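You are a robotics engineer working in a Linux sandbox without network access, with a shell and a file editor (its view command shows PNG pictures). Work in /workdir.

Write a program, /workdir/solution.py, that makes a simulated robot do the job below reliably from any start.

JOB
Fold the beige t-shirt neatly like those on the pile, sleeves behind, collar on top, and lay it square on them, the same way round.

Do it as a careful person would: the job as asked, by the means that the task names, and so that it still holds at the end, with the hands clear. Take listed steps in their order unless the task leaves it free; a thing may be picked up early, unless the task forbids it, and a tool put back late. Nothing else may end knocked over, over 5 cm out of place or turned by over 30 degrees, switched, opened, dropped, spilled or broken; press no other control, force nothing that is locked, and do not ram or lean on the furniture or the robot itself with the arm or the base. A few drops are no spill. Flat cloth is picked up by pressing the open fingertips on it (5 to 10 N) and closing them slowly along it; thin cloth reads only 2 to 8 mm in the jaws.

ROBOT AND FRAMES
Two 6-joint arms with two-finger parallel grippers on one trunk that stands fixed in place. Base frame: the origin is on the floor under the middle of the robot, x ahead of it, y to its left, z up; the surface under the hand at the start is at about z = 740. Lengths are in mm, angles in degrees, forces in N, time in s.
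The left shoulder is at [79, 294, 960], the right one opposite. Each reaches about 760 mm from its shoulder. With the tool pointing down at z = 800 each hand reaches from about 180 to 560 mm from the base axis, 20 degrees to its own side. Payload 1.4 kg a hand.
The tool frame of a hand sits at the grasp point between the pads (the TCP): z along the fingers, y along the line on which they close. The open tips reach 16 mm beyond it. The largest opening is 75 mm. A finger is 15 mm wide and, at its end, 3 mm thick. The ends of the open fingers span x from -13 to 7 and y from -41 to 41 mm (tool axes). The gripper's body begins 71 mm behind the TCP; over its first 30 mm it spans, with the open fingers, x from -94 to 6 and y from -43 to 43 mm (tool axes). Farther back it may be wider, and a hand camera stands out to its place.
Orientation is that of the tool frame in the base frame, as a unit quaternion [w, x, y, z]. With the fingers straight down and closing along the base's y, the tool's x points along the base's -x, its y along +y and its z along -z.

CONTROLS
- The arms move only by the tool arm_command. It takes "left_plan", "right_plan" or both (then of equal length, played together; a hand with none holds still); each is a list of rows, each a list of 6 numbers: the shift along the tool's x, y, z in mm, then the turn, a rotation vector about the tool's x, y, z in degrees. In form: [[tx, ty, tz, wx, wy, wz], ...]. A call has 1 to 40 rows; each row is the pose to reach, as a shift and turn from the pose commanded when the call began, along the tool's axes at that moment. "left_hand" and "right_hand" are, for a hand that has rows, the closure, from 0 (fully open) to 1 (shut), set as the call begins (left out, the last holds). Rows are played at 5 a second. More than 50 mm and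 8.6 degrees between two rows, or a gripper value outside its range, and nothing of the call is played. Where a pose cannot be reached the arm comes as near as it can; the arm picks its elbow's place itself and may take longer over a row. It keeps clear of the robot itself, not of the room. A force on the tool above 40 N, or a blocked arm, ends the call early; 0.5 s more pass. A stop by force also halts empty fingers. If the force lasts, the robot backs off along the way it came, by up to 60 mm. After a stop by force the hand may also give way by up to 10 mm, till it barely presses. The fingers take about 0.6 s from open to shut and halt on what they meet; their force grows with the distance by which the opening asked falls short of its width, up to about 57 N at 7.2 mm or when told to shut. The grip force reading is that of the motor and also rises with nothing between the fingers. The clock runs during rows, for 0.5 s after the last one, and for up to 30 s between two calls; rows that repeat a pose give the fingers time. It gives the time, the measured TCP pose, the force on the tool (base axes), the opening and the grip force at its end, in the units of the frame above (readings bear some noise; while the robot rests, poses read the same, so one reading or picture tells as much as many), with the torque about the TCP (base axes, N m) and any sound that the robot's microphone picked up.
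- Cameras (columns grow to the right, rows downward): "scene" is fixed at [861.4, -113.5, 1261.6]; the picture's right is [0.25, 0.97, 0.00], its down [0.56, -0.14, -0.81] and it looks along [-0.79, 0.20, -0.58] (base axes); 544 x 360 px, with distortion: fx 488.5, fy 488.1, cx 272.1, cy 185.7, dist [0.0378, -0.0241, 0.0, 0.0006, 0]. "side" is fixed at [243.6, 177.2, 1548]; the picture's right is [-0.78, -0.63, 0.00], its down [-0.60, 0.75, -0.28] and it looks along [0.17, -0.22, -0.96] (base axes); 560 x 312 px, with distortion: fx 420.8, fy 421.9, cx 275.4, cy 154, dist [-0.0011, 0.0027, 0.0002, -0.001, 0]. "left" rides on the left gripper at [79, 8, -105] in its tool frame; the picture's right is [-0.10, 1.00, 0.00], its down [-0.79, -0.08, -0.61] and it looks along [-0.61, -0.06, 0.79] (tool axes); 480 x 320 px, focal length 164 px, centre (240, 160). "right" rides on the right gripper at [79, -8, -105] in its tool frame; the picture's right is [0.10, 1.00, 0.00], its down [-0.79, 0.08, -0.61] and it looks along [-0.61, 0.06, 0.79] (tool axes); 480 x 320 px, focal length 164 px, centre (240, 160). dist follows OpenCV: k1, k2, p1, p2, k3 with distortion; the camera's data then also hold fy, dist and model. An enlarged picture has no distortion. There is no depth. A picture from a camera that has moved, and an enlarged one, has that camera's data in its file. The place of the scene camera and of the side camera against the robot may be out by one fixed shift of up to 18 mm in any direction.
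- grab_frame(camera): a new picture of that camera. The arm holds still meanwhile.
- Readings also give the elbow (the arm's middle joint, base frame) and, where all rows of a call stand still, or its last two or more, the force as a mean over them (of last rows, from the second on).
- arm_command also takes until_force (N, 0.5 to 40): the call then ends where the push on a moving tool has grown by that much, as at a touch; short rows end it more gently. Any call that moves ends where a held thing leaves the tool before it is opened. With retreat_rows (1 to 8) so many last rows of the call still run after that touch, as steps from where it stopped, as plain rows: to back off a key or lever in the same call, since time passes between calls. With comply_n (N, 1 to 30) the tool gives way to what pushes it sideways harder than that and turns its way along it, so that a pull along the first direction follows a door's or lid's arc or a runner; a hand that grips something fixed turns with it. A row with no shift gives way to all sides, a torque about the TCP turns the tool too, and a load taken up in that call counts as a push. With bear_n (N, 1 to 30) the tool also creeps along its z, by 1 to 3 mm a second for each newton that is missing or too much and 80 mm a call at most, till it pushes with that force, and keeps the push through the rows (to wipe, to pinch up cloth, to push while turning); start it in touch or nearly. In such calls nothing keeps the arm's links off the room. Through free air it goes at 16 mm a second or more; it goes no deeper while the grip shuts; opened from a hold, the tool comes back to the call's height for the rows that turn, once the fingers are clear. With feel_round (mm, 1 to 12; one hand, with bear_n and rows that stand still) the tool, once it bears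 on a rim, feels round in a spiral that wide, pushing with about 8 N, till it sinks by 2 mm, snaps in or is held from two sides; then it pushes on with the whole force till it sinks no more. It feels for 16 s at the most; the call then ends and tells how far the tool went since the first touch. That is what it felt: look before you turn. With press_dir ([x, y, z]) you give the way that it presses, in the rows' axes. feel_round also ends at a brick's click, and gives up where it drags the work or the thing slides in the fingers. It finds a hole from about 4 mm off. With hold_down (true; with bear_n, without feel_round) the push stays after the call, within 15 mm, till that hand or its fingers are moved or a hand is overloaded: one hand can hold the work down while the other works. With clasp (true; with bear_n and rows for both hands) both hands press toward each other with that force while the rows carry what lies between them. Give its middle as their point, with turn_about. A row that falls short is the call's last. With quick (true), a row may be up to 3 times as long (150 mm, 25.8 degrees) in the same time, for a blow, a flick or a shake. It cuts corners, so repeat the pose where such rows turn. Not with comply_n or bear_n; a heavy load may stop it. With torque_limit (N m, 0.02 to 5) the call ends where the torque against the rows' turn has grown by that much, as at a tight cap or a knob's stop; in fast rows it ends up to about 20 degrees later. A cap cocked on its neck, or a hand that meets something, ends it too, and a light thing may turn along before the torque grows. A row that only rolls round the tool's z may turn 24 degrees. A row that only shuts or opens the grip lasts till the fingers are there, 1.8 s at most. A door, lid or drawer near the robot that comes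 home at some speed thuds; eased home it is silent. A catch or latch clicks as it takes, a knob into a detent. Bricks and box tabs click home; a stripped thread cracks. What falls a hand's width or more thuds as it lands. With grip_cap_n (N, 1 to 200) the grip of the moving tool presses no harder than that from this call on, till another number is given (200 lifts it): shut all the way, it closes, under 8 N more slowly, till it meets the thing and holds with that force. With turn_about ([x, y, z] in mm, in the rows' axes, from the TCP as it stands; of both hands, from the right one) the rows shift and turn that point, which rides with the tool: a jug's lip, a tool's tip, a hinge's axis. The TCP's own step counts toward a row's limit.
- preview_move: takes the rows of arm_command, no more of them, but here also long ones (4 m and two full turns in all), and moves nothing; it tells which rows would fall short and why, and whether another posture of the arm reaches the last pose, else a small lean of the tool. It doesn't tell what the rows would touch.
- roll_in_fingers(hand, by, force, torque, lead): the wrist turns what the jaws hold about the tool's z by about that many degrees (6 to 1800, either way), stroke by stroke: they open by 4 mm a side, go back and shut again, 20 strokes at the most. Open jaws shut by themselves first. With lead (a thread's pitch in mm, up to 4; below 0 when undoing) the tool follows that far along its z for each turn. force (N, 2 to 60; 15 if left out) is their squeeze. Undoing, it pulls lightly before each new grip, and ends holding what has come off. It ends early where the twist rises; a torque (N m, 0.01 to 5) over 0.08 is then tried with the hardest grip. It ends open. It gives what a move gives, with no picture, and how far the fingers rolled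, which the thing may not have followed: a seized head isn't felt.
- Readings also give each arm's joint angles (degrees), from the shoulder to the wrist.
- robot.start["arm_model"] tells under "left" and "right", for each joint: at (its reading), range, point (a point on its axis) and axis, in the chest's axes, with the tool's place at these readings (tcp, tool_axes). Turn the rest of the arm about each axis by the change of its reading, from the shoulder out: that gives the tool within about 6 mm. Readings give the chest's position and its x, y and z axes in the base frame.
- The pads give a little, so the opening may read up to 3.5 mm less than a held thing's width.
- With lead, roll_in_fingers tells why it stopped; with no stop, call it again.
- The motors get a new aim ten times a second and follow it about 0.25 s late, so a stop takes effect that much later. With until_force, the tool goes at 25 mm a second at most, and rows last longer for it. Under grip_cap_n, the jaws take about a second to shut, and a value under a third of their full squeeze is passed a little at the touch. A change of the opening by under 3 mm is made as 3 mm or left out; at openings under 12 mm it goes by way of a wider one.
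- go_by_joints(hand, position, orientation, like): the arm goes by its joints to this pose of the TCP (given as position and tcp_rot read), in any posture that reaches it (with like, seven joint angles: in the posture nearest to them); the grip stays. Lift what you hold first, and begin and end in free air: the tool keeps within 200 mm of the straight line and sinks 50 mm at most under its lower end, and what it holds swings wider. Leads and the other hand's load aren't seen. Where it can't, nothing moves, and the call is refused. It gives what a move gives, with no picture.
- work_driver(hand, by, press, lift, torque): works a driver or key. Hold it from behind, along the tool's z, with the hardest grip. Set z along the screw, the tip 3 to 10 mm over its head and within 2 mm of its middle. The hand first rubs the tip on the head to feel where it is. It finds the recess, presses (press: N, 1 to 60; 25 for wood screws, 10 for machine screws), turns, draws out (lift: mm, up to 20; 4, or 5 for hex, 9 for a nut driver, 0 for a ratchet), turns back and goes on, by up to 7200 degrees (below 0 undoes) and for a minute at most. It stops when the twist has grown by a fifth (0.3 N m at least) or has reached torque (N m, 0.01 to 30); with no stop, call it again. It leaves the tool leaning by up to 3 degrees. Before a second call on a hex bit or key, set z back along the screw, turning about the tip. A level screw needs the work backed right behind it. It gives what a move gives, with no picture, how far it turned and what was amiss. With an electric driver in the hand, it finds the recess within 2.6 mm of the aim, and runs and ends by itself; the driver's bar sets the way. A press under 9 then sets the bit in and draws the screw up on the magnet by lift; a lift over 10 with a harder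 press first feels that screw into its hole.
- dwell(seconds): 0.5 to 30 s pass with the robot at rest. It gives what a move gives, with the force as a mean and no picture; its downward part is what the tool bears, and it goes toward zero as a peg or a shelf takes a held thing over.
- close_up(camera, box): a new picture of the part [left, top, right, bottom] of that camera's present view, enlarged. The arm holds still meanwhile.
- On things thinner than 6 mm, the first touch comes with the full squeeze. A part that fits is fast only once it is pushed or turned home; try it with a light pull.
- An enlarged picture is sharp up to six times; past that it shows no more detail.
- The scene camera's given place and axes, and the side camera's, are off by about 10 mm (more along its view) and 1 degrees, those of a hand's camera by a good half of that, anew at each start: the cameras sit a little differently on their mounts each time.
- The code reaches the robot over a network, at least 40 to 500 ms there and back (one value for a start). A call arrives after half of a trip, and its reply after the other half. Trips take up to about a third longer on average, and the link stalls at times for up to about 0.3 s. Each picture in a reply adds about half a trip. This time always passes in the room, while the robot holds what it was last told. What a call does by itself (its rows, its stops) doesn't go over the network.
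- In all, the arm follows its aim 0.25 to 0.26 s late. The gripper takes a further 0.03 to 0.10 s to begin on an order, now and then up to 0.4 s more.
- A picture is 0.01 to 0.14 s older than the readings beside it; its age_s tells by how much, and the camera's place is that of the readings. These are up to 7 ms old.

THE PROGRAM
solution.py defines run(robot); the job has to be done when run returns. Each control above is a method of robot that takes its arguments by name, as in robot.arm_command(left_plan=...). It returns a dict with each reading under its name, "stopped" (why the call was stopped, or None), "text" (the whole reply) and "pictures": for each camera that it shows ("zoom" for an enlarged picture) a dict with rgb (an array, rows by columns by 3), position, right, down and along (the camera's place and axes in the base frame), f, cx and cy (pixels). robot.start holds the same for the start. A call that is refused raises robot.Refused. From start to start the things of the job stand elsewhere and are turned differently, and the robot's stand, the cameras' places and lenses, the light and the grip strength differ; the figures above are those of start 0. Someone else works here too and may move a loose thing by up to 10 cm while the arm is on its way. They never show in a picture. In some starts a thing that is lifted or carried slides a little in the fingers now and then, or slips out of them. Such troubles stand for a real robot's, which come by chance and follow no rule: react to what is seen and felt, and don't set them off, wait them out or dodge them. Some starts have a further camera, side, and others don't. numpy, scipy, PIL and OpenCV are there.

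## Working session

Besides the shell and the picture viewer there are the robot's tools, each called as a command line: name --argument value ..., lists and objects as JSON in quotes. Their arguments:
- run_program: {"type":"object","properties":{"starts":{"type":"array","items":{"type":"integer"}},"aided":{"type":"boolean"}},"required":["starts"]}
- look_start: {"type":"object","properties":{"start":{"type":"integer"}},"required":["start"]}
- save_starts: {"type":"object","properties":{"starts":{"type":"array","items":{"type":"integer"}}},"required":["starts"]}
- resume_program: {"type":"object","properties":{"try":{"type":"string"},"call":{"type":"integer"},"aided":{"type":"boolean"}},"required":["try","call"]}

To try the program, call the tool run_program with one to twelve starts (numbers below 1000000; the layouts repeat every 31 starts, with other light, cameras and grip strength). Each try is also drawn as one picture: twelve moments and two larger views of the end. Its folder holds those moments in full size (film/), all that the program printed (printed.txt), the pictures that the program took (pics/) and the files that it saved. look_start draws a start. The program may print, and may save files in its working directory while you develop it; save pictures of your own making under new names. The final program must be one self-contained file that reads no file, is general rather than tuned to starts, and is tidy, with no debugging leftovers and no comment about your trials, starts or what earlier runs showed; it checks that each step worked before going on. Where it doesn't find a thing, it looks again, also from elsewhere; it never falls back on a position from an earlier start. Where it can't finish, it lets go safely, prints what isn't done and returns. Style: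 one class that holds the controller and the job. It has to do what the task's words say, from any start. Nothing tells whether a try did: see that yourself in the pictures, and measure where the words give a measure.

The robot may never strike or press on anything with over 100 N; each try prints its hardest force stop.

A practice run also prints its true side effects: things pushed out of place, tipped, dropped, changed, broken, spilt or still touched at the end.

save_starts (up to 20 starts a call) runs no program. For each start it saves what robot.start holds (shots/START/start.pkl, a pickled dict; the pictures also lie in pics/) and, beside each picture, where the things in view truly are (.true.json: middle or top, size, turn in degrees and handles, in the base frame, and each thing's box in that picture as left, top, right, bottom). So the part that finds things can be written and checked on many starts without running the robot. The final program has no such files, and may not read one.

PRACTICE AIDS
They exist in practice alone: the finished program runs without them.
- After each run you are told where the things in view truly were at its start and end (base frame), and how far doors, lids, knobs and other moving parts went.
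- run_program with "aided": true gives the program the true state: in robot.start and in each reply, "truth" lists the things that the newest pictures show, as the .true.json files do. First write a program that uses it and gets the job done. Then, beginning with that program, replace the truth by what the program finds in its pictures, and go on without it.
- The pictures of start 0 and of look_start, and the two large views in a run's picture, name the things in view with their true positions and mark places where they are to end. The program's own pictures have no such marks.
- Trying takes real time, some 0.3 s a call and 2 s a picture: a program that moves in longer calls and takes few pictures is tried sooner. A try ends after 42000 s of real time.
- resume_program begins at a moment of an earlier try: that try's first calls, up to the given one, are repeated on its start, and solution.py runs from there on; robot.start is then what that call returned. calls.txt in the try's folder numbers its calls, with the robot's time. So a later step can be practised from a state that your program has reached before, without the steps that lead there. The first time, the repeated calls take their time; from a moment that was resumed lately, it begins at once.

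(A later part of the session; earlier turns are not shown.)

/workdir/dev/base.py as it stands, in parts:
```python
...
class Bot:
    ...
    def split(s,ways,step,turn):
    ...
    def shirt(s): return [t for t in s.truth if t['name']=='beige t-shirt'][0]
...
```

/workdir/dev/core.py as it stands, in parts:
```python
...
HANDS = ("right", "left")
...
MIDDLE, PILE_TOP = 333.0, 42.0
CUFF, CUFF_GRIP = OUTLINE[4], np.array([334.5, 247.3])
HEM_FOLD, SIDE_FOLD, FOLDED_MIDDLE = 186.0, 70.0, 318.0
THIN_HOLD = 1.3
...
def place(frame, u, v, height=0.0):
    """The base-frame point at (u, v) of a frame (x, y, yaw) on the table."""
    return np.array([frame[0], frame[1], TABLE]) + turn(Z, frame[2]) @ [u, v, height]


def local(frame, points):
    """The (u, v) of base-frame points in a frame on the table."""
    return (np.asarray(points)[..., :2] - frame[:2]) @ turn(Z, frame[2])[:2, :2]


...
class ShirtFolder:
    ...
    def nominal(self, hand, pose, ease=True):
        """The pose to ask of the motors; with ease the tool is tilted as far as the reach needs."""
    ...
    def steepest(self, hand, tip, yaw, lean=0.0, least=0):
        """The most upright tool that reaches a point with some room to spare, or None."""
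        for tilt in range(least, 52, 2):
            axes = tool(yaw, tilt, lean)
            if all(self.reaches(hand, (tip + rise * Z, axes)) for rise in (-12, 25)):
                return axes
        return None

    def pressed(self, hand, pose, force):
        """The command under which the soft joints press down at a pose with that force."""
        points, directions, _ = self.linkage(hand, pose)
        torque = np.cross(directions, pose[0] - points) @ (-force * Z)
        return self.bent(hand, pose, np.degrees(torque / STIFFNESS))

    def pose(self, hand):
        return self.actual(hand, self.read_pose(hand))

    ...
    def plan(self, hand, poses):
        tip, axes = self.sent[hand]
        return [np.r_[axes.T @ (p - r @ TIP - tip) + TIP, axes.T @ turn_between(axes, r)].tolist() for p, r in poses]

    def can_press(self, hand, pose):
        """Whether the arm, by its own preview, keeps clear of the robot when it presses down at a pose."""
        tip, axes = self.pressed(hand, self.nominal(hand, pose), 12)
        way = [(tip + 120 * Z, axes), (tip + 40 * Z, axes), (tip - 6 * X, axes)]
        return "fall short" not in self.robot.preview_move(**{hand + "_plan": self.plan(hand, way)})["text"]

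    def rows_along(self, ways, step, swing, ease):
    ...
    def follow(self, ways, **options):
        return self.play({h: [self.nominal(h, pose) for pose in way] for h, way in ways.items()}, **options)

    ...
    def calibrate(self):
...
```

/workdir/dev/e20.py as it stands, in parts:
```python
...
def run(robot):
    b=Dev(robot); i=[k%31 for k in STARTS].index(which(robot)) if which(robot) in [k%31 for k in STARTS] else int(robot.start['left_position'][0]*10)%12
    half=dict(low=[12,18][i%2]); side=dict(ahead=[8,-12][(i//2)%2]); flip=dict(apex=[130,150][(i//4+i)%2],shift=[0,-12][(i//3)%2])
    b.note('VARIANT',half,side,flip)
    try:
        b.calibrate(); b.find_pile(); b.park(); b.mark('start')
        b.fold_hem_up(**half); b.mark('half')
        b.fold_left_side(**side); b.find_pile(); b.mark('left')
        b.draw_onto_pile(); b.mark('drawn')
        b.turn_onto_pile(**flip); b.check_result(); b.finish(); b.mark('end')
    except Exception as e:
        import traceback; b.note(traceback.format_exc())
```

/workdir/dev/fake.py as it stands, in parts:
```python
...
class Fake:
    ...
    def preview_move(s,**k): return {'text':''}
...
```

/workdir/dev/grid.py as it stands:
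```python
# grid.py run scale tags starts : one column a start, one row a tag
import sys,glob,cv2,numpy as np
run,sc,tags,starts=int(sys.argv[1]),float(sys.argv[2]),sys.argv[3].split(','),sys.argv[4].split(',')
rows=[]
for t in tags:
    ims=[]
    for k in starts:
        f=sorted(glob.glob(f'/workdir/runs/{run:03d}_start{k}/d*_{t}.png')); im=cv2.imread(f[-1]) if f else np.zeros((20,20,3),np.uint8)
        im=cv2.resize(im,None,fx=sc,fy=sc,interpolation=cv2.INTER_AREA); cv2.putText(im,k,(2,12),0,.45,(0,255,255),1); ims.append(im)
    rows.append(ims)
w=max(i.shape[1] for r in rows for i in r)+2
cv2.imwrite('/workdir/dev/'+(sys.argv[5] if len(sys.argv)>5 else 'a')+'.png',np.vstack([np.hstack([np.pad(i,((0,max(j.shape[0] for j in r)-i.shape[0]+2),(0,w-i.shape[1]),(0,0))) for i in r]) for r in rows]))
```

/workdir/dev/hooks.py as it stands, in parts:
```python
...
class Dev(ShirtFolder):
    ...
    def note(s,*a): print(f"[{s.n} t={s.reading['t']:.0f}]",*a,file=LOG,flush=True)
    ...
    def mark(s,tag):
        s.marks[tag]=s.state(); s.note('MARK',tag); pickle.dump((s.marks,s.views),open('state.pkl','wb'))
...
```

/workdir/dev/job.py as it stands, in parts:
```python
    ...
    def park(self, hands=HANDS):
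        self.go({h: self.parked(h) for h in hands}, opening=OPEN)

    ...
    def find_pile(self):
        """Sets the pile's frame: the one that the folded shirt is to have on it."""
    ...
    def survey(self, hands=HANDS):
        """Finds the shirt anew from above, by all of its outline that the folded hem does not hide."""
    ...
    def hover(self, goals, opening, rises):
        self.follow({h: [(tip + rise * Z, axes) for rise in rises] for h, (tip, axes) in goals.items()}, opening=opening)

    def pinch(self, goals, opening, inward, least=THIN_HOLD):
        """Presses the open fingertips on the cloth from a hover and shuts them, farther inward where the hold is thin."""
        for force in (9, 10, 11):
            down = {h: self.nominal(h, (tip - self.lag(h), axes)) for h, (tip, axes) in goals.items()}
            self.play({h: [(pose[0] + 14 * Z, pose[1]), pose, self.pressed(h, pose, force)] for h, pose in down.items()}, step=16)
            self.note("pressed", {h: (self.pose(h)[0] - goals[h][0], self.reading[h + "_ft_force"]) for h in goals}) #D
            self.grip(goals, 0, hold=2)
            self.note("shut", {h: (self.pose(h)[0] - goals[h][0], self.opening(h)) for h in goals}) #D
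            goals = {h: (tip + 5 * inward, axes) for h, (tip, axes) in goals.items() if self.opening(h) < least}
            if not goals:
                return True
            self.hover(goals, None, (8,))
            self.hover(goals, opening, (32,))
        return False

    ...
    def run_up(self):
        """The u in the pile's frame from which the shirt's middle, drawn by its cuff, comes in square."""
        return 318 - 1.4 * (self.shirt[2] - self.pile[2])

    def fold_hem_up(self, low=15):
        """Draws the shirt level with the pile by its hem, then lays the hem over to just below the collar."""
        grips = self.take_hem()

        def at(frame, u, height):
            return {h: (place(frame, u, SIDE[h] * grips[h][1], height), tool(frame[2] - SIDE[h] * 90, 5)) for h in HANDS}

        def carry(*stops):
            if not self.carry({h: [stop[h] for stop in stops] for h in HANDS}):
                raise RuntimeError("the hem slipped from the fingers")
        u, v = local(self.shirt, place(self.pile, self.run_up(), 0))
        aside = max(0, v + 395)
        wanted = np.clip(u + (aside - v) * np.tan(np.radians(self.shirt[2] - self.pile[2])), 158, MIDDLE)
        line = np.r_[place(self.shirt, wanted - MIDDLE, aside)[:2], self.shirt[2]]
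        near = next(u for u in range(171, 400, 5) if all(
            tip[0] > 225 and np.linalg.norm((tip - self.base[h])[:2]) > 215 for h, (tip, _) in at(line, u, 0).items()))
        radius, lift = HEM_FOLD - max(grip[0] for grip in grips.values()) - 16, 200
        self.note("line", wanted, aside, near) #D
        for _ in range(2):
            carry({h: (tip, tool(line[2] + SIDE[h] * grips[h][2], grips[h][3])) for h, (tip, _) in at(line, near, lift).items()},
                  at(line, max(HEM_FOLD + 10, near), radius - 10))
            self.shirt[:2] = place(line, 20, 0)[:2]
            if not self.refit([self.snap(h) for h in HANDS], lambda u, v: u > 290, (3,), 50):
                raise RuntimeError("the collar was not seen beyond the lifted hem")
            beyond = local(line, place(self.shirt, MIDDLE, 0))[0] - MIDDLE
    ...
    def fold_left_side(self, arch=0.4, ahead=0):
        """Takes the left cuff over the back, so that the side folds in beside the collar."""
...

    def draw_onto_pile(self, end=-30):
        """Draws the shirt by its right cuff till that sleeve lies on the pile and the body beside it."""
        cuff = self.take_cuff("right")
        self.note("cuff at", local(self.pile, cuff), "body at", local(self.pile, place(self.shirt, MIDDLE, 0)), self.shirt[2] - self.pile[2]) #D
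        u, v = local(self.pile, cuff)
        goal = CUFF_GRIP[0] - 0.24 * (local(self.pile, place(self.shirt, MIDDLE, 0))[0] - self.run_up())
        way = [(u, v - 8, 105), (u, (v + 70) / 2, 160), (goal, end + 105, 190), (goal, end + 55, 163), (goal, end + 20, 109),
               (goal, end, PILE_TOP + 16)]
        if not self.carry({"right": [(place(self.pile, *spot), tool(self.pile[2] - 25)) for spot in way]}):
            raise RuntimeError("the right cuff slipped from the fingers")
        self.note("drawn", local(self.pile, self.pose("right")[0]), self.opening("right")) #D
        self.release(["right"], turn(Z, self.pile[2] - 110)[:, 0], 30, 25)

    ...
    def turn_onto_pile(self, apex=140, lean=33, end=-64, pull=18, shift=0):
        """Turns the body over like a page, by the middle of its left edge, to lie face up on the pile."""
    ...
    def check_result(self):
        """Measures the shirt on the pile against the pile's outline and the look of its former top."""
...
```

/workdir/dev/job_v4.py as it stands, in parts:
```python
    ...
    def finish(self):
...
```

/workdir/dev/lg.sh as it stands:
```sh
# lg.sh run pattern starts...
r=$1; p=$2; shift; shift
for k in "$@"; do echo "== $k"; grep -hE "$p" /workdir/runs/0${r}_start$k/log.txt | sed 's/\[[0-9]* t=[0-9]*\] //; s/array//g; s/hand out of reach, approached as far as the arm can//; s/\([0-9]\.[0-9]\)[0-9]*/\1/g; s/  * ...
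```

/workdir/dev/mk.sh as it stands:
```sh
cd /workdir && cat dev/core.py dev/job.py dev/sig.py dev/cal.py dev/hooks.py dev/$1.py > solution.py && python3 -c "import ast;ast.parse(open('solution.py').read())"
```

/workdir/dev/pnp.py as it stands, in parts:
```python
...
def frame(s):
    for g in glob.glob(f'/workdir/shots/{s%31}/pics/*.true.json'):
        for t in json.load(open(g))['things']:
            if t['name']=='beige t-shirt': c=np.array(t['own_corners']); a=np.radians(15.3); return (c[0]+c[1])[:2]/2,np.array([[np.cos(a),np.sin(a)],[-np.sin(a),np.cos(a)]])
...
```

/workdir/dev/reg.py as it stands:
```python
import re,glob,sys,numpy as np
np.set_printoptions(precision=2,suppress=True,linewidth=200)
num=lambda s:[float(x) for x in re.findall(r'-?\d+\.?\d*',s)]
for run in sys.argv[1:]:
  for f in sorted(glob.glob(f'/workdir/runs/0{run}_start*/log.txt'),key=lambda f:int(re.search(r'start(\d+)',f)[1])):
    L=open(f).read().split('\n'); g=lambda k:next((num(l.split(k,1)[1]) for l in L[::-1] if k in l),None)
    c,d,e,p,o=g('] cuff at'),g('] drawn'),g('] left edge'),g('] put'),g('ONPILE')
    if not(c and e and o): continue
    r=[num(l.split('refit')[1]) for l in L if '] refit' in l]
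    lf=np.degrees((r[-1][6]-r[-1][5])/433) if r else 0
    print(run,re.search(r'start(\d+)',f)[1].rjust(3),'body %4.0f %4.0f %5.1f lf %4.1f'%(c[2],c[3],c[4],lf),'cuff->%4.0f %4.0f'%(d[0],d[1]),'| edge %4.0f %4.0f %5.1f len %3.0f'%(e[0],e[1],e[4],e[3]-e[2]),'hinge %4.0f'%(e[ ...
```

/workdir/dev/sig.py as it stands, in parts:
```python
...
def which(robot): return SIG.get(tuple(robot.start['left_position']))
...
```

View /workdir/dev/a.png

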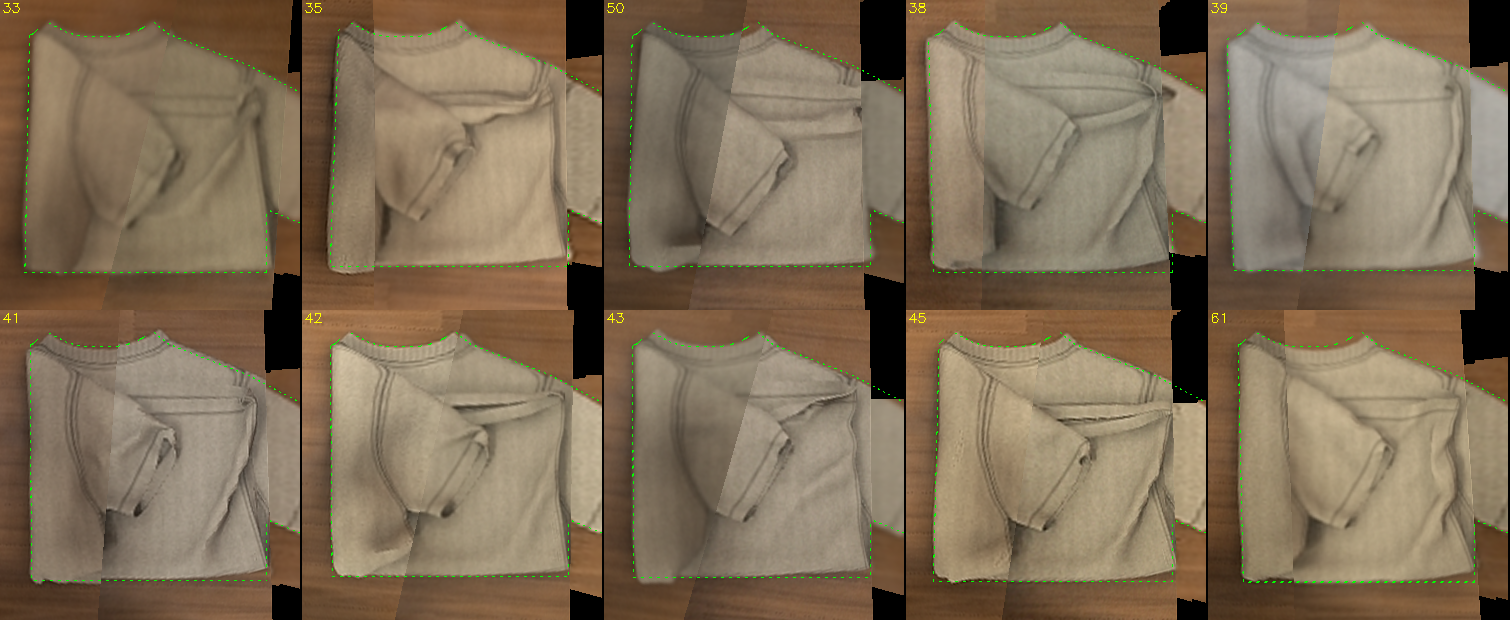

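```bash
cd /workdir && cp dev/job.py dev/job_v6.py && python3 - <<'E'
import re
c=open('dev/core.py').read(); j=open('dev/job.py').read()
c=c.replace('''    def can_press(self, hand, pose):
        """Whether the arm, by its own preview, keeps clear of the robot when it presses down at a pose."""
        tip, axes = self.pressed(hand, self.nominal(hand, pose), 12)
        way = [(tip + 120 * Z, axes), (tip + 40 * Z, axes), (tip - 6 * X, axes)]
        return "fall short" not in self.robot.preview_move(**{hand + "_plan": self.plan(hand, way)})["text"]
''','''    def can_play(self, hand, way):
        """Whether the arm, by its own preview, gets through these motor poses clear of the robot."""
        return "fall short" not in self.robot.preview_move(**{hand + "_plan": self.plan(hand, way)})["text"]

    def can_press(self, hand, pose):
        tip, axes = self.pressed(hand, self.nominal(hand, pose), 12)
        return self.can_play(hand, [(tip + 120 * Z, axes), (tip + 40 * Z, axes), (tip - 6 * X, axes)])
''')
c=c.replace("HEM_FOLD, SIDE_FOLD, FOLDED_MIDDLE = 186.0, 70.0, 318.0","HEM_FOLD, SIDE_FOLD, FOLDED_MIDDLE = 186.0, 70.0, 312.0")
j=j.replace('''        near = next(u for u in range(171, 400, 5) if all(
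            tip[0] > 225 and np.linalg.norm((tip - self.base[h])[:2]) > 215 for h, (tip, _) in at(line, u, 0).items()))
''','''        near = next((u for u in range(176, 260, 12) if all(
            self.can_play(h, [self.nominal(h, at(line, u - 10, height)[h]) for height in (280, 130)]) for h in HANDS)), 260)
''')
j=j.replace("return 318 - 1.4 * (self.shirt[2] - self.pile[2])","return FOLDED_MIDDLE - 1.4 * (self.shirt[2] - self.pile[2])")
j=j.replace("def fold_hem_up(self, low=15)","def fold_hem_up(self, low=12)").replace("def draw_onto_pile(self, end=-30)","def draw_onto_pile(self, end=-30, gain=1.2, first=1.0)")
j=j.replace('''        goal = CUFF_GRIP[0] - 0.24 * (local(self.pile, place(self.shirt, MIDDLE, 0))[0] - self.run_up())
        way = [(u, v - 8, 105), (u, (v + 70) / 2, 160), (goal, end + 105, 190), (goal, end + 55, 163), (goal, end + 20, 109),
               (goal, end, PILE_TOP + 16)]
''','''        goal = FOLDED_MIDDLE + 18
        steer = goal - np.clip(gain * (local(self.pile, place(self.shirt, MIDDLE, 0))[0] - self.run_up()), -100, 100)
        way = [(u + (steer - u) * first, v - 8, 105), (steer, (v + 70) / 2, 160), (goal, end + 105, 190), (goal, end + 55, 163),
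               (goal, end + 20, 109), (goal, end, PILE_TOP + 16)]
''')
open('dev/core.py','w').write(c); open('dev/job.py','w').write(j)
E
cat > dev/e22.py <<'E'
STARTS=[13,15,17,30,4,11,12,14,23,25,5,22]
def pat(b,hand,frame,spots,yaw,height):
    for u,v in spots:
        tip=place(frame,u,v,height); pose={hand:(tip,b.steepest(hand,tip,frame[2]+yaw))}
        b.hover(pose,40,(75,50)); b.follow({hand:[(tip+20*Z,pose[hand][1]),pose[hand]]},step=14,hold=3)
        b.note('pat',b.pose(hand)[0]-tip,b.reading[hand+'_ft_force']); b.hover(pose,40,(30,75))
def run(robot):
    b=Dev(robot); k=which(robot); i=STARTS.index(k) if k in STARTS else int(robot.start['left_position'][0]*10)%12
    half=dict(low=[12,9][i%2]); side=dict(ahead=[0,-12][(i//2)%2]); draw=dict(gain=[1.3,1.0][(i+i//2)%2],first=[1,.7][(i//3)%2]); flip=dict(apex=145,shift=[-4,-12][(i//3)%2],pull=[18,12][i%2],end=[-64,-70][i%2])
    b.note('VARIANT',k,half,side,draw,flip)
    try:
        b.calibrate(); b.find_pile(); b.park(); b.mark('start')
        b.fold_hem_up(**half); b.mark('half')
        b.fold_left_side(**side); b.mark('left')
        if i%3==0:
            pat(b,'left',b.shirt,[(235,50),(235,20)],-90,12); b.park(); b.survey(HANDS[::-1])
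        b.find_pile()
        b.draw_onto_pile(**draw); b.mark('drawn')
        b.turn_onto_pile(**flip); b.check_result(); b.finish(); b.mark('end')
        if i%2==0:
            pat(b,'right',b.pile,[(240,-65),(320,-65),(390,-65),(240,65),(320,65)],-90,PILE_TOP+20); b.finish()
    except Exception as e:
        import traceback; b.note(traceback.format_exc())
E
sh dev/mk.sh e22; python3 dev/fake.py 13 | tail -3; python3 - <<'E'
import json,glob
for k in (33,35,38,44,61):
    t=open(f'/workdir/runs/023_start{k}/log.txt').read()[:120]; print(k,t.split('\n')[0])
E
```

```text
RuntimeError: the hem did not come to lie below the collar


33 [0 t=0] VARIANT {'low': 12} {'ahead': -12} {'apex': 150, 'shift': 0}
35 [0 t=0] VARIANT {'low': 18} {'ahead': -12} {'apex': 130, 'shift': 0}
38 [0 t=0] VARIANT {'low': 12} {'ahead': 8} {'apex': 130, 'shift': 0}
44 [0 t=0] VARIANT {'low': 18} {'ahead': 8} {'apex': 130, 'shift': -12}
61 [0 t=0] VARIANT {'low': 12} {'ahead': 8} {'apex': 130, 'shift': 0}
```

run_program --starts '[13,15,17,30,4,11,12,14,23,25,5,22]' --aided true

```text
start 13: the program ran to its end; ended at 361 s after 182 calls; force stops 0; side effects: none; picture: runs/025_start13/film.png
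truly, at the start (base frame, mm): beige t-shirt middle [459.0, -53.0, 742.0], its own corners (two of the hem, then the upper outer ends) [[279.0, -274.0, 742.0], [191.0, 47.0, 742.0], [503.0, 221.0, 743.0], [636.0, -266.0, 743.0]], the middle of its top edge [654.0, 1.0, 742.0], 100% lying open; water pan middle [194.0, 352.0, 772.0], turned -75.0 degrees; side handle middle [409.0, 364.0, 762.0], turned -75.0 degrees; lid knob middle [307.0, 393.0, 757.0], turned -75.0 degrees; handle rest middle [402.0, 388.0, 750.0], turned -75.0 degrees; side handle middle [396.0, 412.0, 762.0], turned -75.0 degrees; folded beige t-shirt middle [498.0, -443.0, 771.0], turned -66.0 degrees; folded beige t-shirt middle [498.0, -433.0, 750.0], turned -69.0 degrees
truly, at the end (base frame, mm): beige t-shirt middle [482.0, -442.0, 792.0], its own corners (two of the hem, then the upper outer ends) [[534.0, -375.0, 793.0], [562.0, -485.0, 799.0], [509.0, -428.0, 786.0], [530.0, -458.0, 782.0]], the middle of its top edge [594.0, -391.0, 783.0], 34% lying open; lid knob middle [307.0, 393.0, 757.0], turned -75.0 degrees; water pan middle [194.0, 352.0, 772.0], turned -75.0 degrees; side handle middle [396.0, 412.0, 762.0], turned -75.0 degrees; smoker lid middle [314.0, 540.0, 775.0], turned -75.0 degrees; side handle middle [409.0, 364.0, 762.0], turned -75.0 degrees; handle rest middle [402.0, 388.0, 750.0], turned -75.0 degrees; folded beige t-shirt middle [498.0, -443.0, 771.0], turned -66.0 degrees; folded beige t-shirt middle [498.0, -433.0, 750.0], turned -69.0 degrees; fire bowl middle [238.0, 753.0, 790.0], turned -75.0 degrees; leaflet middle [606.0, 605.0, 873.0], turned -75.0 degrees

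start 15: the program ran to its end; ended at 240 s after 150 calls; force stops 0; side effects: none; picture: runs/025_start15/film.png
truly, at the start (base frame, mm): beige t-shirt middle [459.0, 18.0, 742.0], its own corners (two of the hem, then the upper outer ends) [[279.0, -204.0, 742.0], [191.0, 118.0, 742.0], [503.0, 292.0, 743.0], [636.0, -195.0, 743.0]], the middle of its top edge [654.0, 72.0, 742.0], 100% lying open; folded beige t-shirt middle [519.0, -383.0, 771.0], turned -62.0 degrees; folded beige t-shirt middle [521.0, -376.0, 750.0], turned -65.0 degrees; water pan middle [194.0, 423.0, 772.0], turned -75.0 degrees; side handle middle [409.0, 435.0, 762.0], turned -75.0 degrees; lid knob middle [307.0, 464.0, 757.0], turned -75.0 degrees; handle rest middle [402.0, 459.0, 750.0], turned -75.0 degrees; side handle middle [396.0, 483.0, 762.0], turned -75.0 degrees
truly, at the end (base frame, mm): beige t-shirt middle [512.0, -394.0, 794.0], its own corners (two of the hem, then the upper outer ends) [[550.0, -324.0, 787.0], [588.0, -420.0, 799.0], [517.0, -377.0, 787.0], [555.0, -405.0, 784.0]], the middle of its top edge [620.0, -339.0, 783.0], 33% lying open; lid knob middle [307.0, 464.0, 757.0], turned -75.0 degrees; water pan middle [194.0, 423.0, 772.0], turned -75.0 degrees; side handle middle [409.0, 435.0, 762.0], turned -75.0 degrees; handle rest middle [402.0, 459.0, 750.0], turned -75.0 degrees; fire door middle [112.0, 558.0, 784.0], turned -75.0 degrees; smoker lid middle [314.0, 611.0, 775.0], turned -75.0 degrees; folded beige t-shirt middle [519.0, -383.0, 771.0], turned -62.0 degrees; folded beige t-shirt middle [521.0, -376.0, 750.0], turned -65.0 degrees; parts stand middle [88.0, 642.0, 763.0], turned -75.0 degrees

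start 17: the program ran to its end; ended at 260 s after 169 calls; force stops 0; side effects: none; picture: runs/025_start17/film.png
truly, at the start (base frame, mm): beige t-shirt middle [459.0, 89.0, 742.0], its own corners (two of the hem, then the upper outer ends) [[279.0, -133.0, 742.0], [191.0, 188.0, 742.0], [503.0, 363.0, 743.0], [636.0, -124.0, 743.0]], the middle of its top edge [654.0, 142.0, 742.0], 100% lying open; folded beige t-shirt middle [489.0, -321.0, 771.0], turned -64.0 degrees; folded beige t-shirt middle [489.0, -312.0, 750.0], turned -67.0 degrees; side handle middle [409.0, 505.0, 762.0], turned -75.0 degrees; water pan middle [194.0, 493.0, 772.0], turned -75.0 degrees; lid knob middle [307.0, 535.0, 757.0], turned -75.0 degrees; handle rest middle [402.0, 530.0, 750.0], turned -75.0 degrees; side handle middle [396.0, 554.0, 762.0], turned -75.0 degrees
truly, at the end (base frame, mm): beige t-shirt middle [477.0, -328.0, 795.0], its own corners (two of the hem, then the upper outer ends) [[535.0, -247.0, 785.0], [543.0, -325.0, 789.0], [467.0, -311.0, 787.0], [517.0, -343.0, 783.0]], the middle of its top edge [578.0, -283.0, 785.0], 30% lying open; water pan middle [194.0, 493.0, 772.0], turned -75.0 degrees; lid knob middle [307.0, 535.0, 757.0], turned -75.0 degrees; side handle middle [409.0, 505.0, 762.0], turned -75.0 degrees; side handle middle [396.0, 554.0, 762.0], turned -75.0 degrees; handle rest middle [402.0, 530.0, 750.0], turned -75.0 degrees; folded beige t-shirt middle [489.0, -321.0, 771.0], turned -64.0 degrees; fire door middle [112.0, 629.0, 784.0], turned -75.0 degrees; folded beige t-shirt middle [489.0, -312.0, 750.0], turned -67.0 degrees; smoker lid middle [314.0, 682.0, 775.0], turned -75.0 degrees; parts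 stand middle [88.0, 713.0, 763.0], turned -75.0 degrees

start 30: the program ran to its end; ended at 261 s after 162 calls; force stops 0; side effects: none; picture: runs/025_start30/film.png
truly, at the start (base frame, mm): beige t-shirt middle [459.0, -53.0, 742.0], its own corners (two of the hem, then the upper outer ends) [[279.0, -274.0, 742.0], [191.0, 47.0, 742.0], [503.0, 221.0, 743.0], [636.0, -266.0, 743.0]], the middle of its top edge [654.0, 1.0, 742.0], 100% lying open; folded beige t-shirt middle [502.0, -456.0, 771.0], turned -61.0 degrees; folded beige t-shirt middle [504.0, -449.0, 750.0], turned -63.0 degrees; water pan middle [194.0, 352.0, 772.0], turned -75.0 degrees; side handle middle [409.0, 364.0, 762.0], turned -75.0 degrees; lid knob middle [307.0, 393.0, 757.0], turned -75.0 degrees; handle rest middle [402.0, 388.0, 750.0], turned -75.0 degrees; side handle middle [396.0, 412.0, 762.0], turned -75.0 degrees
truly, at the end (base frame, mm): beige t-shirt middle [493.0, -468.0, 793.0], its own corners (two of the hem, then the upper outer ends) [[544.0, -393.0, 785.0], [566.0, -477.0, 789.0], [502.0, -454.0, 792.0], [537.0, -477.0, 783.0]], the middle of its top edge [596.0, -404.0, 783.0], 32% lying open; lid knob middle [307.0, 393.0, 757.0], turned -75.0 degrees; water pan middle [194.0, 352.0, 772.0], turned -75.0 degrees; smoker lid middle [314.0, 540.0, 775.0], turned -75.0 degrees; side handle middle [396.0, 412.0, 762.0], turned -75.0 degrees; fire door middle [112.0, 488.0, 784.0], turned -75.0 degrees; side handle middle [409.0, 364.0, 762.0], turned -75.0 degrees; handle rest middle [402.0, 388.0, 750.0], turned -75.0 degrees; folded beige t-shirt middle [502.0, -456.0, 771.0], turned -61.0 degrees; parts stand middle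 [88.0, 572.0, 763.0], turned -75.0 degrees; folded beige t-shirt middle [504.0, -449.0, 750.0], turned -63.0 degrees; fire bowl middle [238.0, 753.0, 790.0], turned -75.0 degrees; leaflet middle [606.0, 605.0, 873.0], turned -75.0 degrees

start 4: the program ran to its end; ended at 253 s after 156 calls; force stops 0; side effects: none; picture: runs/025_start4/film.png
truly, at the start (base frame, mm): beige t-shirt middle [459.0, -53.0, 742.0], its own corners (two of the hem, then the upper outer ends) [[279.0, -274.0, 742.0], [191.0, 47.0, 742.0], [503.0, 221.0, 743.0], [636.0, -266.0, 743.0]], the middle of its top edge [654.0, 1.0, 742.0], 100% lying open; side handle middle [409.0, 364.0, 762.0], turned -75.0 degrees; water pan middle [194.0, 352.0, 772.0], turned -75.0 degrees; lid knob middle [307.0, 393.0, 757.0], turned -75.0 degrees; handle rest middle [402.0, 388.0, 750.0], turned -75.0 degrees; side handle middle [396.0, 412.0, 762.0], turned -75.0 degrees
truly, at the end (base frame, mm): beige t-shirt middle [496.0, -497.0, 795.0], its own corners (two of the hem, then the upper outer ends) [[586.0, -461.0, 793.0], [556.0, -570.0, 800.0], [516.0, -475.0, 791.0], [536.0, -544.0, 782.0]], the middle of its top edge [605.0, -503.0, 783.0], 30% lying open; folded beige t-shirt middle [515.0, -498.0, 771.0], turned -94.0 degrees; folded beige t-shirt middle [518.0, -493.0, 750.0], turned -96.0 degrees; lid knob middle [307.0, 393.0, 757.0], turned -75.0 degrees; water pan middle [194.0, 352.0, 772.0], turned -75.0 degrees; smoker lid middle [314.0, 540.0, 775.0], turned -75.0 degrees; side handle middle [396.0, 412.0, 762.0], turned -75.0 degrees; side handle middle [409.0, 364.0, 762.0], turned -75.0 degrees; fire door middle [112.0, 488.0, 784.0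], turned -75.0 degrees; handle rest middle [402.0, 388.0, 750.0], turned -75.0 degrees; parts stand middle [88.0, 572.0, 763.0], turned -75.0 degrees; fire bowl middle [238.0, 753.0, 790.0], turned -75.0 degrees; leaflet middle [606.0, 605.0, 873.0], turned -75.0 degrees

start 11: the program ran to its end; ended at 236 s after 148 calls; force stops 0; side effects: none; picture: runs/025_start11/film.png
truly, at the start (base frame, mm): beige t-shirt middle [494.0, 53.0, 742.0], its own corners (two of the hem, then the upper outer ends) [[315.0, -168.0, 742.0], [227.0, 153.0, 742.0], [538.0, 327.0, 743.0], [671.0, -160.0, 743.0]], the middle of its top edge [690.0, 107.0, 742.0], 100% lying open; water pan middle [230.0, 458.0, 772.0], turned -75.0 degrees; folded beige t-shirt middle [499.0, -330.0, 771.0], turned -71.0 degrees; folded beige t-shirt middle [498.0, -320.0, 750.0], turned -73.0 degrees; side handle middle [444.0, 470.0, 762.0], turned -75.0 degrees; lid knob middle [343.0, 499.0, 757.0], turned -75.0 degrees
truly, at the end (base frame, mm): beige t-shirt middle [483.0, -338.0, 796.0], its own corners (two of the hem, then the upper outer ends) [[559.0, -278.0, 783.0], [569.0, -374.0, 789.0], [493.0, -304.0, 787.0], [528.0, -373.0, 782.0]], the middle of its top edge [588.0, -300.0, 783.0], 29% lying open; water pan middle [230.0, 458.0, 772.0], turned -75.0 degrees; smoker lid middle [349.0, 646.0, 775.0], turned -75.0 degrees; folded beige t-shirt middle [499.0, -330.0, 771.0], turned -71.0 degrees; folded beige t-shirt middle [498.0, -320.0, 750.0], turned -73.0 degrees

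start 12: the program ran to its end; ended at 283 s after 180 calls; force stops 0; side effects: none; picture: runs/025_start12/film.png
truly, at the start (base frame, mm): beige t-shirt middle [494.0, 53.0, 742.0], its own corners (two of the hem, then the upper outer ends) [[315.0, -168.0, 742.0], [227.0, 153.0, 742.0], [538.0, 327.0, 743.0], [671.0, -160.0, 743.0]], the middle of its top edge [690.0, 107.0, 742.0], 100% lying open; side handle middle [444.0, 470.0, 762.0], turned -75.0 degrees; water pan middle [230.0, 458.0, 772.0], turned -75.0 degrees; lid knob middle [343.0, 499.0, 757.0], turned -75.0 degrees; handle rest middle [438.0, 494.0, 750.0], turned -75.0 degrees; folded beige t-shirt middle [506.0, -359.0, 771.0], turned -71.0 degrees; side handle middle [431.0, 518.0, 762.0], turned -75.0 degrees; folded beige t-shirt middle [505.0, -349.0, 750.0], turned -74.0 degrees
truly, at the end (base frame, mm): beige t-shirt middle [493.0, -362.0, 793.0], its own corners (two of the hem, then the upper outer ends) [[557.0, -305.0, 786.0], [577.0, -416.0, 800.0], [503.0, -339.0, 787.0], [533.0, -389.0, 783.0]], the middle of its top edge [607.0, -321.0, 783.0], 32% lying open; water pan middle [230.0, 458.0, 772.0], turned -75.0 degrees; lid knob middle [343.0, 499.0, 757.0], turned -75.0 degrees; side handle middle [444.0, 470.0, 762.0], turned -75.0 degrees; side handle middle [431.0, 518.0, 762.0], turned -75.0 degrees; handle rest middle [438.0, 494.0, 750.0], turned -75.0 degrees; smoker lid middle [349.0, 646.0, 775.0], turned -75.0 degrees; folded beige t-shirt middle [506.0, -359.0, 771.0], turned -71.0 degrees; folded beige t-shirt middle [505.0, -349.0, 750.0], turned -74.0 degrees

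start 14: the program ran to its end; ended at 228 s after 150 calls; force stops 0; side effects: none; picture: runs/025_start14/film.png
truly, at the start (base frame, mm): beige t-shirt middle [459.0, 18.0, 742.0], its own corners (two of the hem, then the upper outer ends) [[279.0, -204.0, 742.0], [191.0, 118.0, 742.0], [503.0, 292.0, 743.0], [636.0, -195.0, 743.0]], the middle of its top edge [654.0, 72.0, 742.0], 100% lying open; folded beige t-shirt middle [467.0, -370.0, 771.0], turned -74.0 degrees; folded beige t-shirt middle [466.0, -360.0, 750.0], turned -77.0 degrees; side handle middle [409.0, 435.0, 762.0], turned -75.0 degrees; lid knob middle [307.0, 464.0, 757.0], turned -75.0 degrees; water pan middle [194.0, 423.0, 772.0], turned -75.0 degrees; handle rest middle [402.0, 459.0, 750.0], turned -75.0 degrees; side handle middle [396.0, 483.0, 762.0], turned -75.0 degrees
truly, at the end (base frame, mm): beige t-shirt middle [449.0, -376.0, 796.0], its own corners (two of the hem, then the upper outer ends) [[520.0, -314.0, 787.0], [532.0, -405.0, 799.0], [466.0, -351.0, 787.0], [491.0, -401.0, 790.0]], the middle of its top edge [559.0, -348.0, 783.0], 30% lying open; lid knob middle [307.0, 464.0, 757.0], turned -75.0 degrees; water pan middle [194.0, 423.0, 772.0], turned -75.0 degrees; side handle middle [409.0, 435.0, 762.0], turned -75.0 degrees; side handle middle [396.0, 483.0, 762.0], turned -75.0 degrees; handle rest middle [402.0, 459.0, 750.0], turned -75.0 degrees; fire door middle [112.0, 558.0, 784.0], turned -75.0 degrees; smoker lid middle [314.0, 611.0, 775.0], turned -75.0 degrees; folded beige t-shirt middle [467.0, -370.0, 771.0], turned -74.0 degrees; folded beige t-shirt middle [466.0, -360.0, 750.0], turned -77.0 degrees; parts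 stand middle [88.0, 642.0, 763.0], turned -75.0 degrees

start 23: the program ran to its end; ended at 300 s after 153 calls; force stops 0; side effects: none; picture: runs/025_start23/film.png
truly, at the start (base frame, mm): beige t-shirt middle [459.0, -53.0, 742.0], its own corners (two of the hem, then the upper outer ends) [[279.0, -274.0, 742.0], [191.0, 47.0, 742.0], [503.0, 221.0, 743.0], [636.0, -266.0, 743.0]], the middle of its top edge [654.0, 1.0, 742.0], 100% lying open; water pan middle [194.0, 352.0, 772.0], turned -75.0 degrees; side handle middle [409.0, 364.0, 762.0], turned -75.0 degrees; lid knob middle [307.0, 393.0, 757.0], turned -75.0 degrees; folded beige t-shirt middle [551.0, -476.0, 771.0], turned -100.0 degrees; folded beige t-shirt middle [554.0, -472.0, 750.0], turned -102.0 degrees; handle rest middle [402.0, 388.0, 750.0], turned -75.0 degrees; side handle middle [396.0, 412.0, 762.0], turned -75.0 degrees
truly, at the end (base frame, mm): beige t-shirt middle [533.0, -474.0, 794.0], its own corners (two of the hem, then the upper outer ends) [[615.0, -456.0, 785.0], [586.0, -547.0, 801.0], [558.0, -464.0, 786.0], [564.0, -525.0, 784.0]], the middle of its top edge [650.0, -486.0, 783.0], 31% lying open; folded beige t-shirt middle [551.0, -476.0, 771.0], turned -100.0 degrees; folded beige t-shirt middle [554.0, -472.0, 750.0], turned -102.0 degrees; lid knob middle [307.0, 393.0, 757.0], turned -75.0 degrees; water pan middle [194.0, 352.0, 772.0], turned -75.0 degrees; smoker lid middle [314.0, 540.0, 775.0], turned -75.0 degrees; side handle middle [396.0, 412.0, 762.0], turned -75.0 degrees; fire door middle [112.0, 488.0, 784.0], turned -75.0 degrees; side handle middle [409.0, 364.0, 762.0], turned -75.0 degrees; handle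 rest middle [402.0, 388.0, 750.0], turned -75.0 degrees; parts stand middle [88.0, 572.0, 763.0], turned -75.0 degrees; leaflet middle [606.0, 605.0, 873.0], turned -75.0 degrees

start 25: the program ran to its end; ended at 278 s after 160 calls; force stops 0; side effects: none; picture: runs/025_start25/film.png
truly, at the start (base frame, mm): beige t-shirt middle [530.0, 89.0, 742.0], its own corners (two of the hem, then the upper outer ends) [[350.0, -133.0, 742.0], [262.0, 188.0, 742.0], [574.0, 363.0, 743.0], [707.0, -124.0, 743.0]], the middle of its top edge [725.0, 142.0, 742.0], 100% lying open; water pan middle [265.0, 493.0, 772.0], turned -75.0 degrees; lid knob middle [378.0, 535.0, 757.0], turned -75.0 degrees; side handle middle [480.0, 505.0, 762.0], turned -75.0 degrees; handle rest middle [473.0, 530.0, 750.0], turned -75.0 degrees; side handle middle [466.0, 554.0, 762.0], turned -75.0 degrees; folded beige t-shirt middle [551.0, -290.0, 771.0], turned -70.0 degrees; folded beige t-shirt middle [550.0, -280.0, 750.0], turned -73.0 degrees
truly, at the end (base frame, mm): beige t-shirt middle [535.0, -296.0, 795.0], its own corners (two of the hem, then the upper outer ends) [[590.0, -238.0, 799.0], [612.0, -315.0, 796.0], [539.0, -266.0, 788.0], [574.0, -325.0, 783.0]], the middle of its top edge [644.0, -256.0, 783.0], 30% lying open; water pan middle [265.0, 493.0, 772.0], turned -75.0 degrees; side handle middle [480.0, 505.0, 762.0], turned -75.0 degrees; handle rest middle [473.0, 530.0, 750.0], turned -75.0 degrees; smoker lid middle [385.0, 682.0, 775.0], turned -75.0 degrees; folded beige t-shirt middle [551.0, -290.0, 771.0], turned -70.0 degrees; folded beige t-shirt middle [550.0, -280.0, 750.0], turned -73.0 degrees; parts stand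 middle [158.0, 713.0, 763.0], turned -75.0 degrees

start 5: the program ran to its end; ended at 267 s after 169 calls; force stops 0; side effects: none; picture: runs/025_start5/film.png
truly, at the start (base frame, mm): beige t-shirt middle [459.0, -53.0, 742.0], its own corners (two of the hem, then the upper outer ends) [[279.0, -274.0, 742.0], [191.0, 47.0, 742.0], [503.0, 221.0, 743.0], [636.0, -266.0, 743.0]], the middle of its top edge [654.0, 1.0, 742.0], 100% lying open; water pan middle [194.0, 352.0, 772.0], turned -75.0 degrees; side handle middle [409.0, 364.0, 762.0], turned -75.0 degrees; lid knob middle [307.0, 393.0, 757.0], turned -75.0 degrees; handle rest middle [402.0, 388.0, 750.0], turned -75.0 degrees; side handle middle [396.0, 412.0, 762.0], turned -75.0 degrees; folded beige t-shirt middle [478.0, -476.0, 771.0], turned -73.0 degrees; folded beige t-shirt middle [478.0, -466.0, 750.0], turned -76.0 degrees
truly, at the end (base frame, mm): beige t-shirt middle [458.0, -468.0, 793.0], its own corners (two of the hem, then the upper outer ends) [[525.0, -425.0, 786.0], [540.0, -497.0, 797.0], [458.0, -445.0, 787.0], [505.0, -501.0, 782.0]], the middle of its top edge [574.0, -427.0, 783.0], 31% lying open; water pan middle [194.0, 352.0, 772.0], turned -75.0 degrees; smoker lid middle [314.0, 540.0, 775.0], turned -75.0 degrees; side handle middle [396.0, 412.0, 762.0], turned -75.0 degrees; folded beige t-shirt middle [478.0, -476.0, 771.0], turned -73.0 degrees; folded beige t-shirt middle [478.0, -466.0, 750.0], turned -76.0 degrees; parts stand middle [88.0, 572.0, 763.0], turned -75.0 degrees; leaflet middle [606.0, 605.0, 873.0], turned -75.0 degrees

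start 22: the program ran to its end; ended at 227 s after 150 calls; force stops 0; side effects: none; picture: runs/025_start22/film.png
truly, at the start (base frame, mm): beige t-shirt middle [459.0, -53.0, 742.0], its own corners (two of the hem, then the upper outer ends) [[279.0, -274.0, 742.0], [191.0, 47.0, 742.0], [503.0, 221.0, 743.0], [636.0, -266.0, 743.0]], the middle of its top edge [654.0, 1.0, 742.0], 100% lying open; water pan middle [194.0, 352.0, 772.0], turned -75.0 degrees; lid knob middle [307.0, 393.0, 757.0], turned -75.0 degrees; side handle middle [409.0, 364.0, 762.0], turned -75.0 degrees; folded beige t-shirt middle [473.0, -506.0, 771.0], turned -92.0 degrees; folded beige t-shirt middle [475.0, -501.0, 750.0], turned -94.0 degrees; handle rest middle [402.0, 388.0, 750.0], turned -75.0 degrees; side handle middle [396.0, 412.0, 762.0], turned -75.0 degrees
truly, at the end (base frame, mm): beige t-shirt middle [457.0, -501.0, 794.0], its own corners (two of the hem, then the upper outer ends) [[534.0, -466.0, 787.0], [507.0, -574.0, 804.0], [485.0, -488.0, 787.0], [485.0, -539.0, 789.0]], the middle of its top edge [577.0, -500.0, 783.0], 31% lying open; water pan middle [194.0, 352.0, 772.0], turned -75.0 degrees; side handle middle [409.0, 364.0, 762.0], turned -75.0 degrees; handle rest middle [402.0, 388.0, 750.0], turned -75.0 degrees; folded beige t-shirt middle [473.0, -506.0, 771.0], turned -92.0 degrees; folded beige t-shirt middle [475.0, -501.0, 750.0], turned -94.0 degrees; leaflet middle [606.0, 605.0, 873.0], turned -75.0 degrees
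```

```bash
cd /workdir; python3 dev/reg.py 25; sh dev/lg.sh 25 "VARIANT|TRUTH left|ONPILE|Error|line|\.\. " 13 15 17 30 4 11 12 14 23 25 5 22 | sed "s/hemR.*top/top/; s/ONPILE.*\]\]/ONP/; s/[{}':,]//g" | tr '\n' ' ' | sed 's/==/\n/g'; python3 dev/grid.py 25 0.6 top_half,top_drawn,final 13,15,17,30,4,11 a;  python3 dev/grid.py 25 0.6 top_half,top_drawn,final 12,14,23,25,5,22 b
```

```text
25   4 body  294  469  21.2 lf  0.1 cuff-> 330  -26 | edge  303  262   0.2 len 237 hinge  303 put  297 | -115,-104 70,-96 96,101 -123,86 90,1 42
25   5 body  335  418   0.6 lf -1.6 cuff-> 331  -25 | edge  319  290  -4.4 len 238 hinge  304 put  302 | -118,-87 115,-37 110,107 -120,110 106,19 36
25  11 body  367  412  -0.6 lf -0.6 cuff-> 331  -28 | edge  313  262  -4.8 len 238 hinge  299 put  297 | -115,-102 72,-91 102,91 -118,84 94,-1 45
25  12 body  359  408   0.7 lf -4.1 cuff-> 332  -27 | edge  319  271  -7.0 len 239 hinge  298 put  306 | -115,-92 83,-105 103,101 -118,98 108,3 36
25  13 body  359  404  -6.6 lf  0.6 cuff-> 333  -26 | edge  316  290  -2.8 len 236 hinge  307 put  311 | -121,-80 78,-109 106,108 -116,106 109,8 35
25  14 body  351  416   0.9 lf -1.4 cuff-> 333  -30 | edge  308  271  -6.5 len 238 hinge  288 put  306 | -121,-76 70,-108 97,97 -122,89 95,-4 40
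25  15 body  376  399 -11.4 lf  0.3 cuff-> 329  -25 | edge  327  270  -4.8 len 238 hinge  312 put  309 | -113,-102 98,-99 107,91 -112,91 110,-9 41
25  17 body  394  414  -4.5 lf -1.8 cuff-> 332  -28 | edge  322  274  -7.1 len 238 hinge  299 put  305 | -106,-108 66,-91 105,96 -110,101 97,-5 43
25  22 body  304  450  16.1 lf -0.1 cuff-> 332  -26 | edge  311  276  -5.8 len 241 hinge  292 put  302 | -109,-91 87,-100 104,101 -120,94 104,10 38
25  23 body  221  431  28.0 lf -1.0 cuff-> 331  -27 | edge  311  272  -1.4 len 237 hinge  306 put  306 | -114,-99 75,-102 100,98 -123,92 98,7 40
25  25 body  360  415  -0.8 lf -2.4 cuff-> 330  -28 | edge  325  266  -5.7 len 237 hinge  308 put  298 | -122,-89 77,-99 101,95 -106,97 99,0 42
25  30 body  405  405 -10.8 lf -2.8 cuff-> 329  -26 | edge  324  260  -7.6 len 240 hinge  302 put  301 | -112,-104 91,-98 102,100 -110,94 107,0 39

 13 VARIANT 13 low 12 ahead 0 gain 1.3 first 1 apex 145 shift -4 pull 18 end -64  .. None ["left  row 5 (row 5 the arm would meet the robots body; short by 8.0 mm and 2.0 degrees)"] line 158.0 12.3 176 TRUTH left top 54.0 TRUTH left top 44.0 ONP 36.0 ONP 35.0 
 15 VARIANT 15 low 9 ahead 0 gain 1.0 first 1 apex 145 shift -4 pull 12 end -70 line 158.0 2.0 176 TRUTH left top 43.0 ONP 41.0 
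 17 VARIANT 17 low 12 ahead -12 gain 1.0 first 1 apex 145 shift -4 pull 18 end -64 line 158.0 0 176 TRUTH left top 49.0 ONP 46.0 ONP 43.0 
 30 VARIANT 30 low 9 ahead -12 gain 1.3 first 0.7 apex 145 shift -12 pull 12 end -70 line 158.0 3.2 176 TRUTH left top 39.0 TRUTH left top 36.0 ONP 39.0 
 4 VARIANT 4 low 12 ahead 0 gain 1.3 first 0.7 apex 145 shift -12 pull 18 end -64 line 285.7 0 176 TRUTH left top 43.0 ONP 42.0  File "solution.py" line 934 in run  File "solution.py" line 918 in pat  File "solution.py" line 645 in hover  File "solution.py" line 268 in follow  File "solution.py" line 178 in nominal  File "solution.py" line 171 in actual  File "solution.py" line 160 in bent  File "solution.py" line 138 in linkage TypeError NoneType object is not subscriptable 
 11 VARIANT 11 low 9 ahead 0 gain 1.0 first 0.7 apex 145 shift -12 pull 12 end -70 line 158.0 27.4 176 TRUTH left top 42.0 ONP 45.0 
 12 VARIANT 12 low 12 ahead -12 gain 1.0 first 1 apex 145 shift -4 pull 18 end -64 line 158.0 1.5 176 TRUTH left top 41.0 TRUTH left top 33.0 ONP 39.0 ONP 36.0 
 14 VARIANT 14 low 9 ahead -12 gain 1.3 first 1 apex 145 shift -4 pull 12 end -70 line 158.0 25.5 176 TRUTH left top 43.0 ONP 40.0 
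 23 VARIANT 23 low 12 ahead 0 gain 1.3 first 1 apex 145 shift -4 pull 18 end -64 line 333.0 0 176 TRUTH left top 39.0 ONP 40.0  File "solution.py" line 934 in run  File "solution.py" line 918 in pat  File "solution.py" line 645 in hover  File "solution.py" line 268 in follow  File "solution.py" line 178 in nominal  File "solution.py" line 171 in actual  File "solution.py" line 160 in bent  File "solution.py" line 138 in linkage TypeError NoneType object is not subscriptable 
 25 VARIANT 25 low 9 ahead 0 gain 1.0 first 0.7 apex 145 shift -12 pull 12 end -70 line 158.0 28.4 176 TRUTH left top 49.0 TRUTH left top 35.0 ONP 42.0 
 5 VARIANT 5 low 12 ahead -12 gain 1.0 first 0.7 apex 145 shift -12 pull 18 end -64 line 158.0 0 176 TRUTH left top 37.0 ONP 41.0 ONP 36.0 
 22 VARIANT 22 low 9 ahead -12 gain 1.3 first 0.7 apex 145 shift -12 pull 12 end -70  .. None ["left  row 6 (row 6 the arm would meet the robots body; short by 17.0 mm and 0.0 degrees)"] line 236.5 0 176 TRUTH left top 41.0 ONP 38.0 
```

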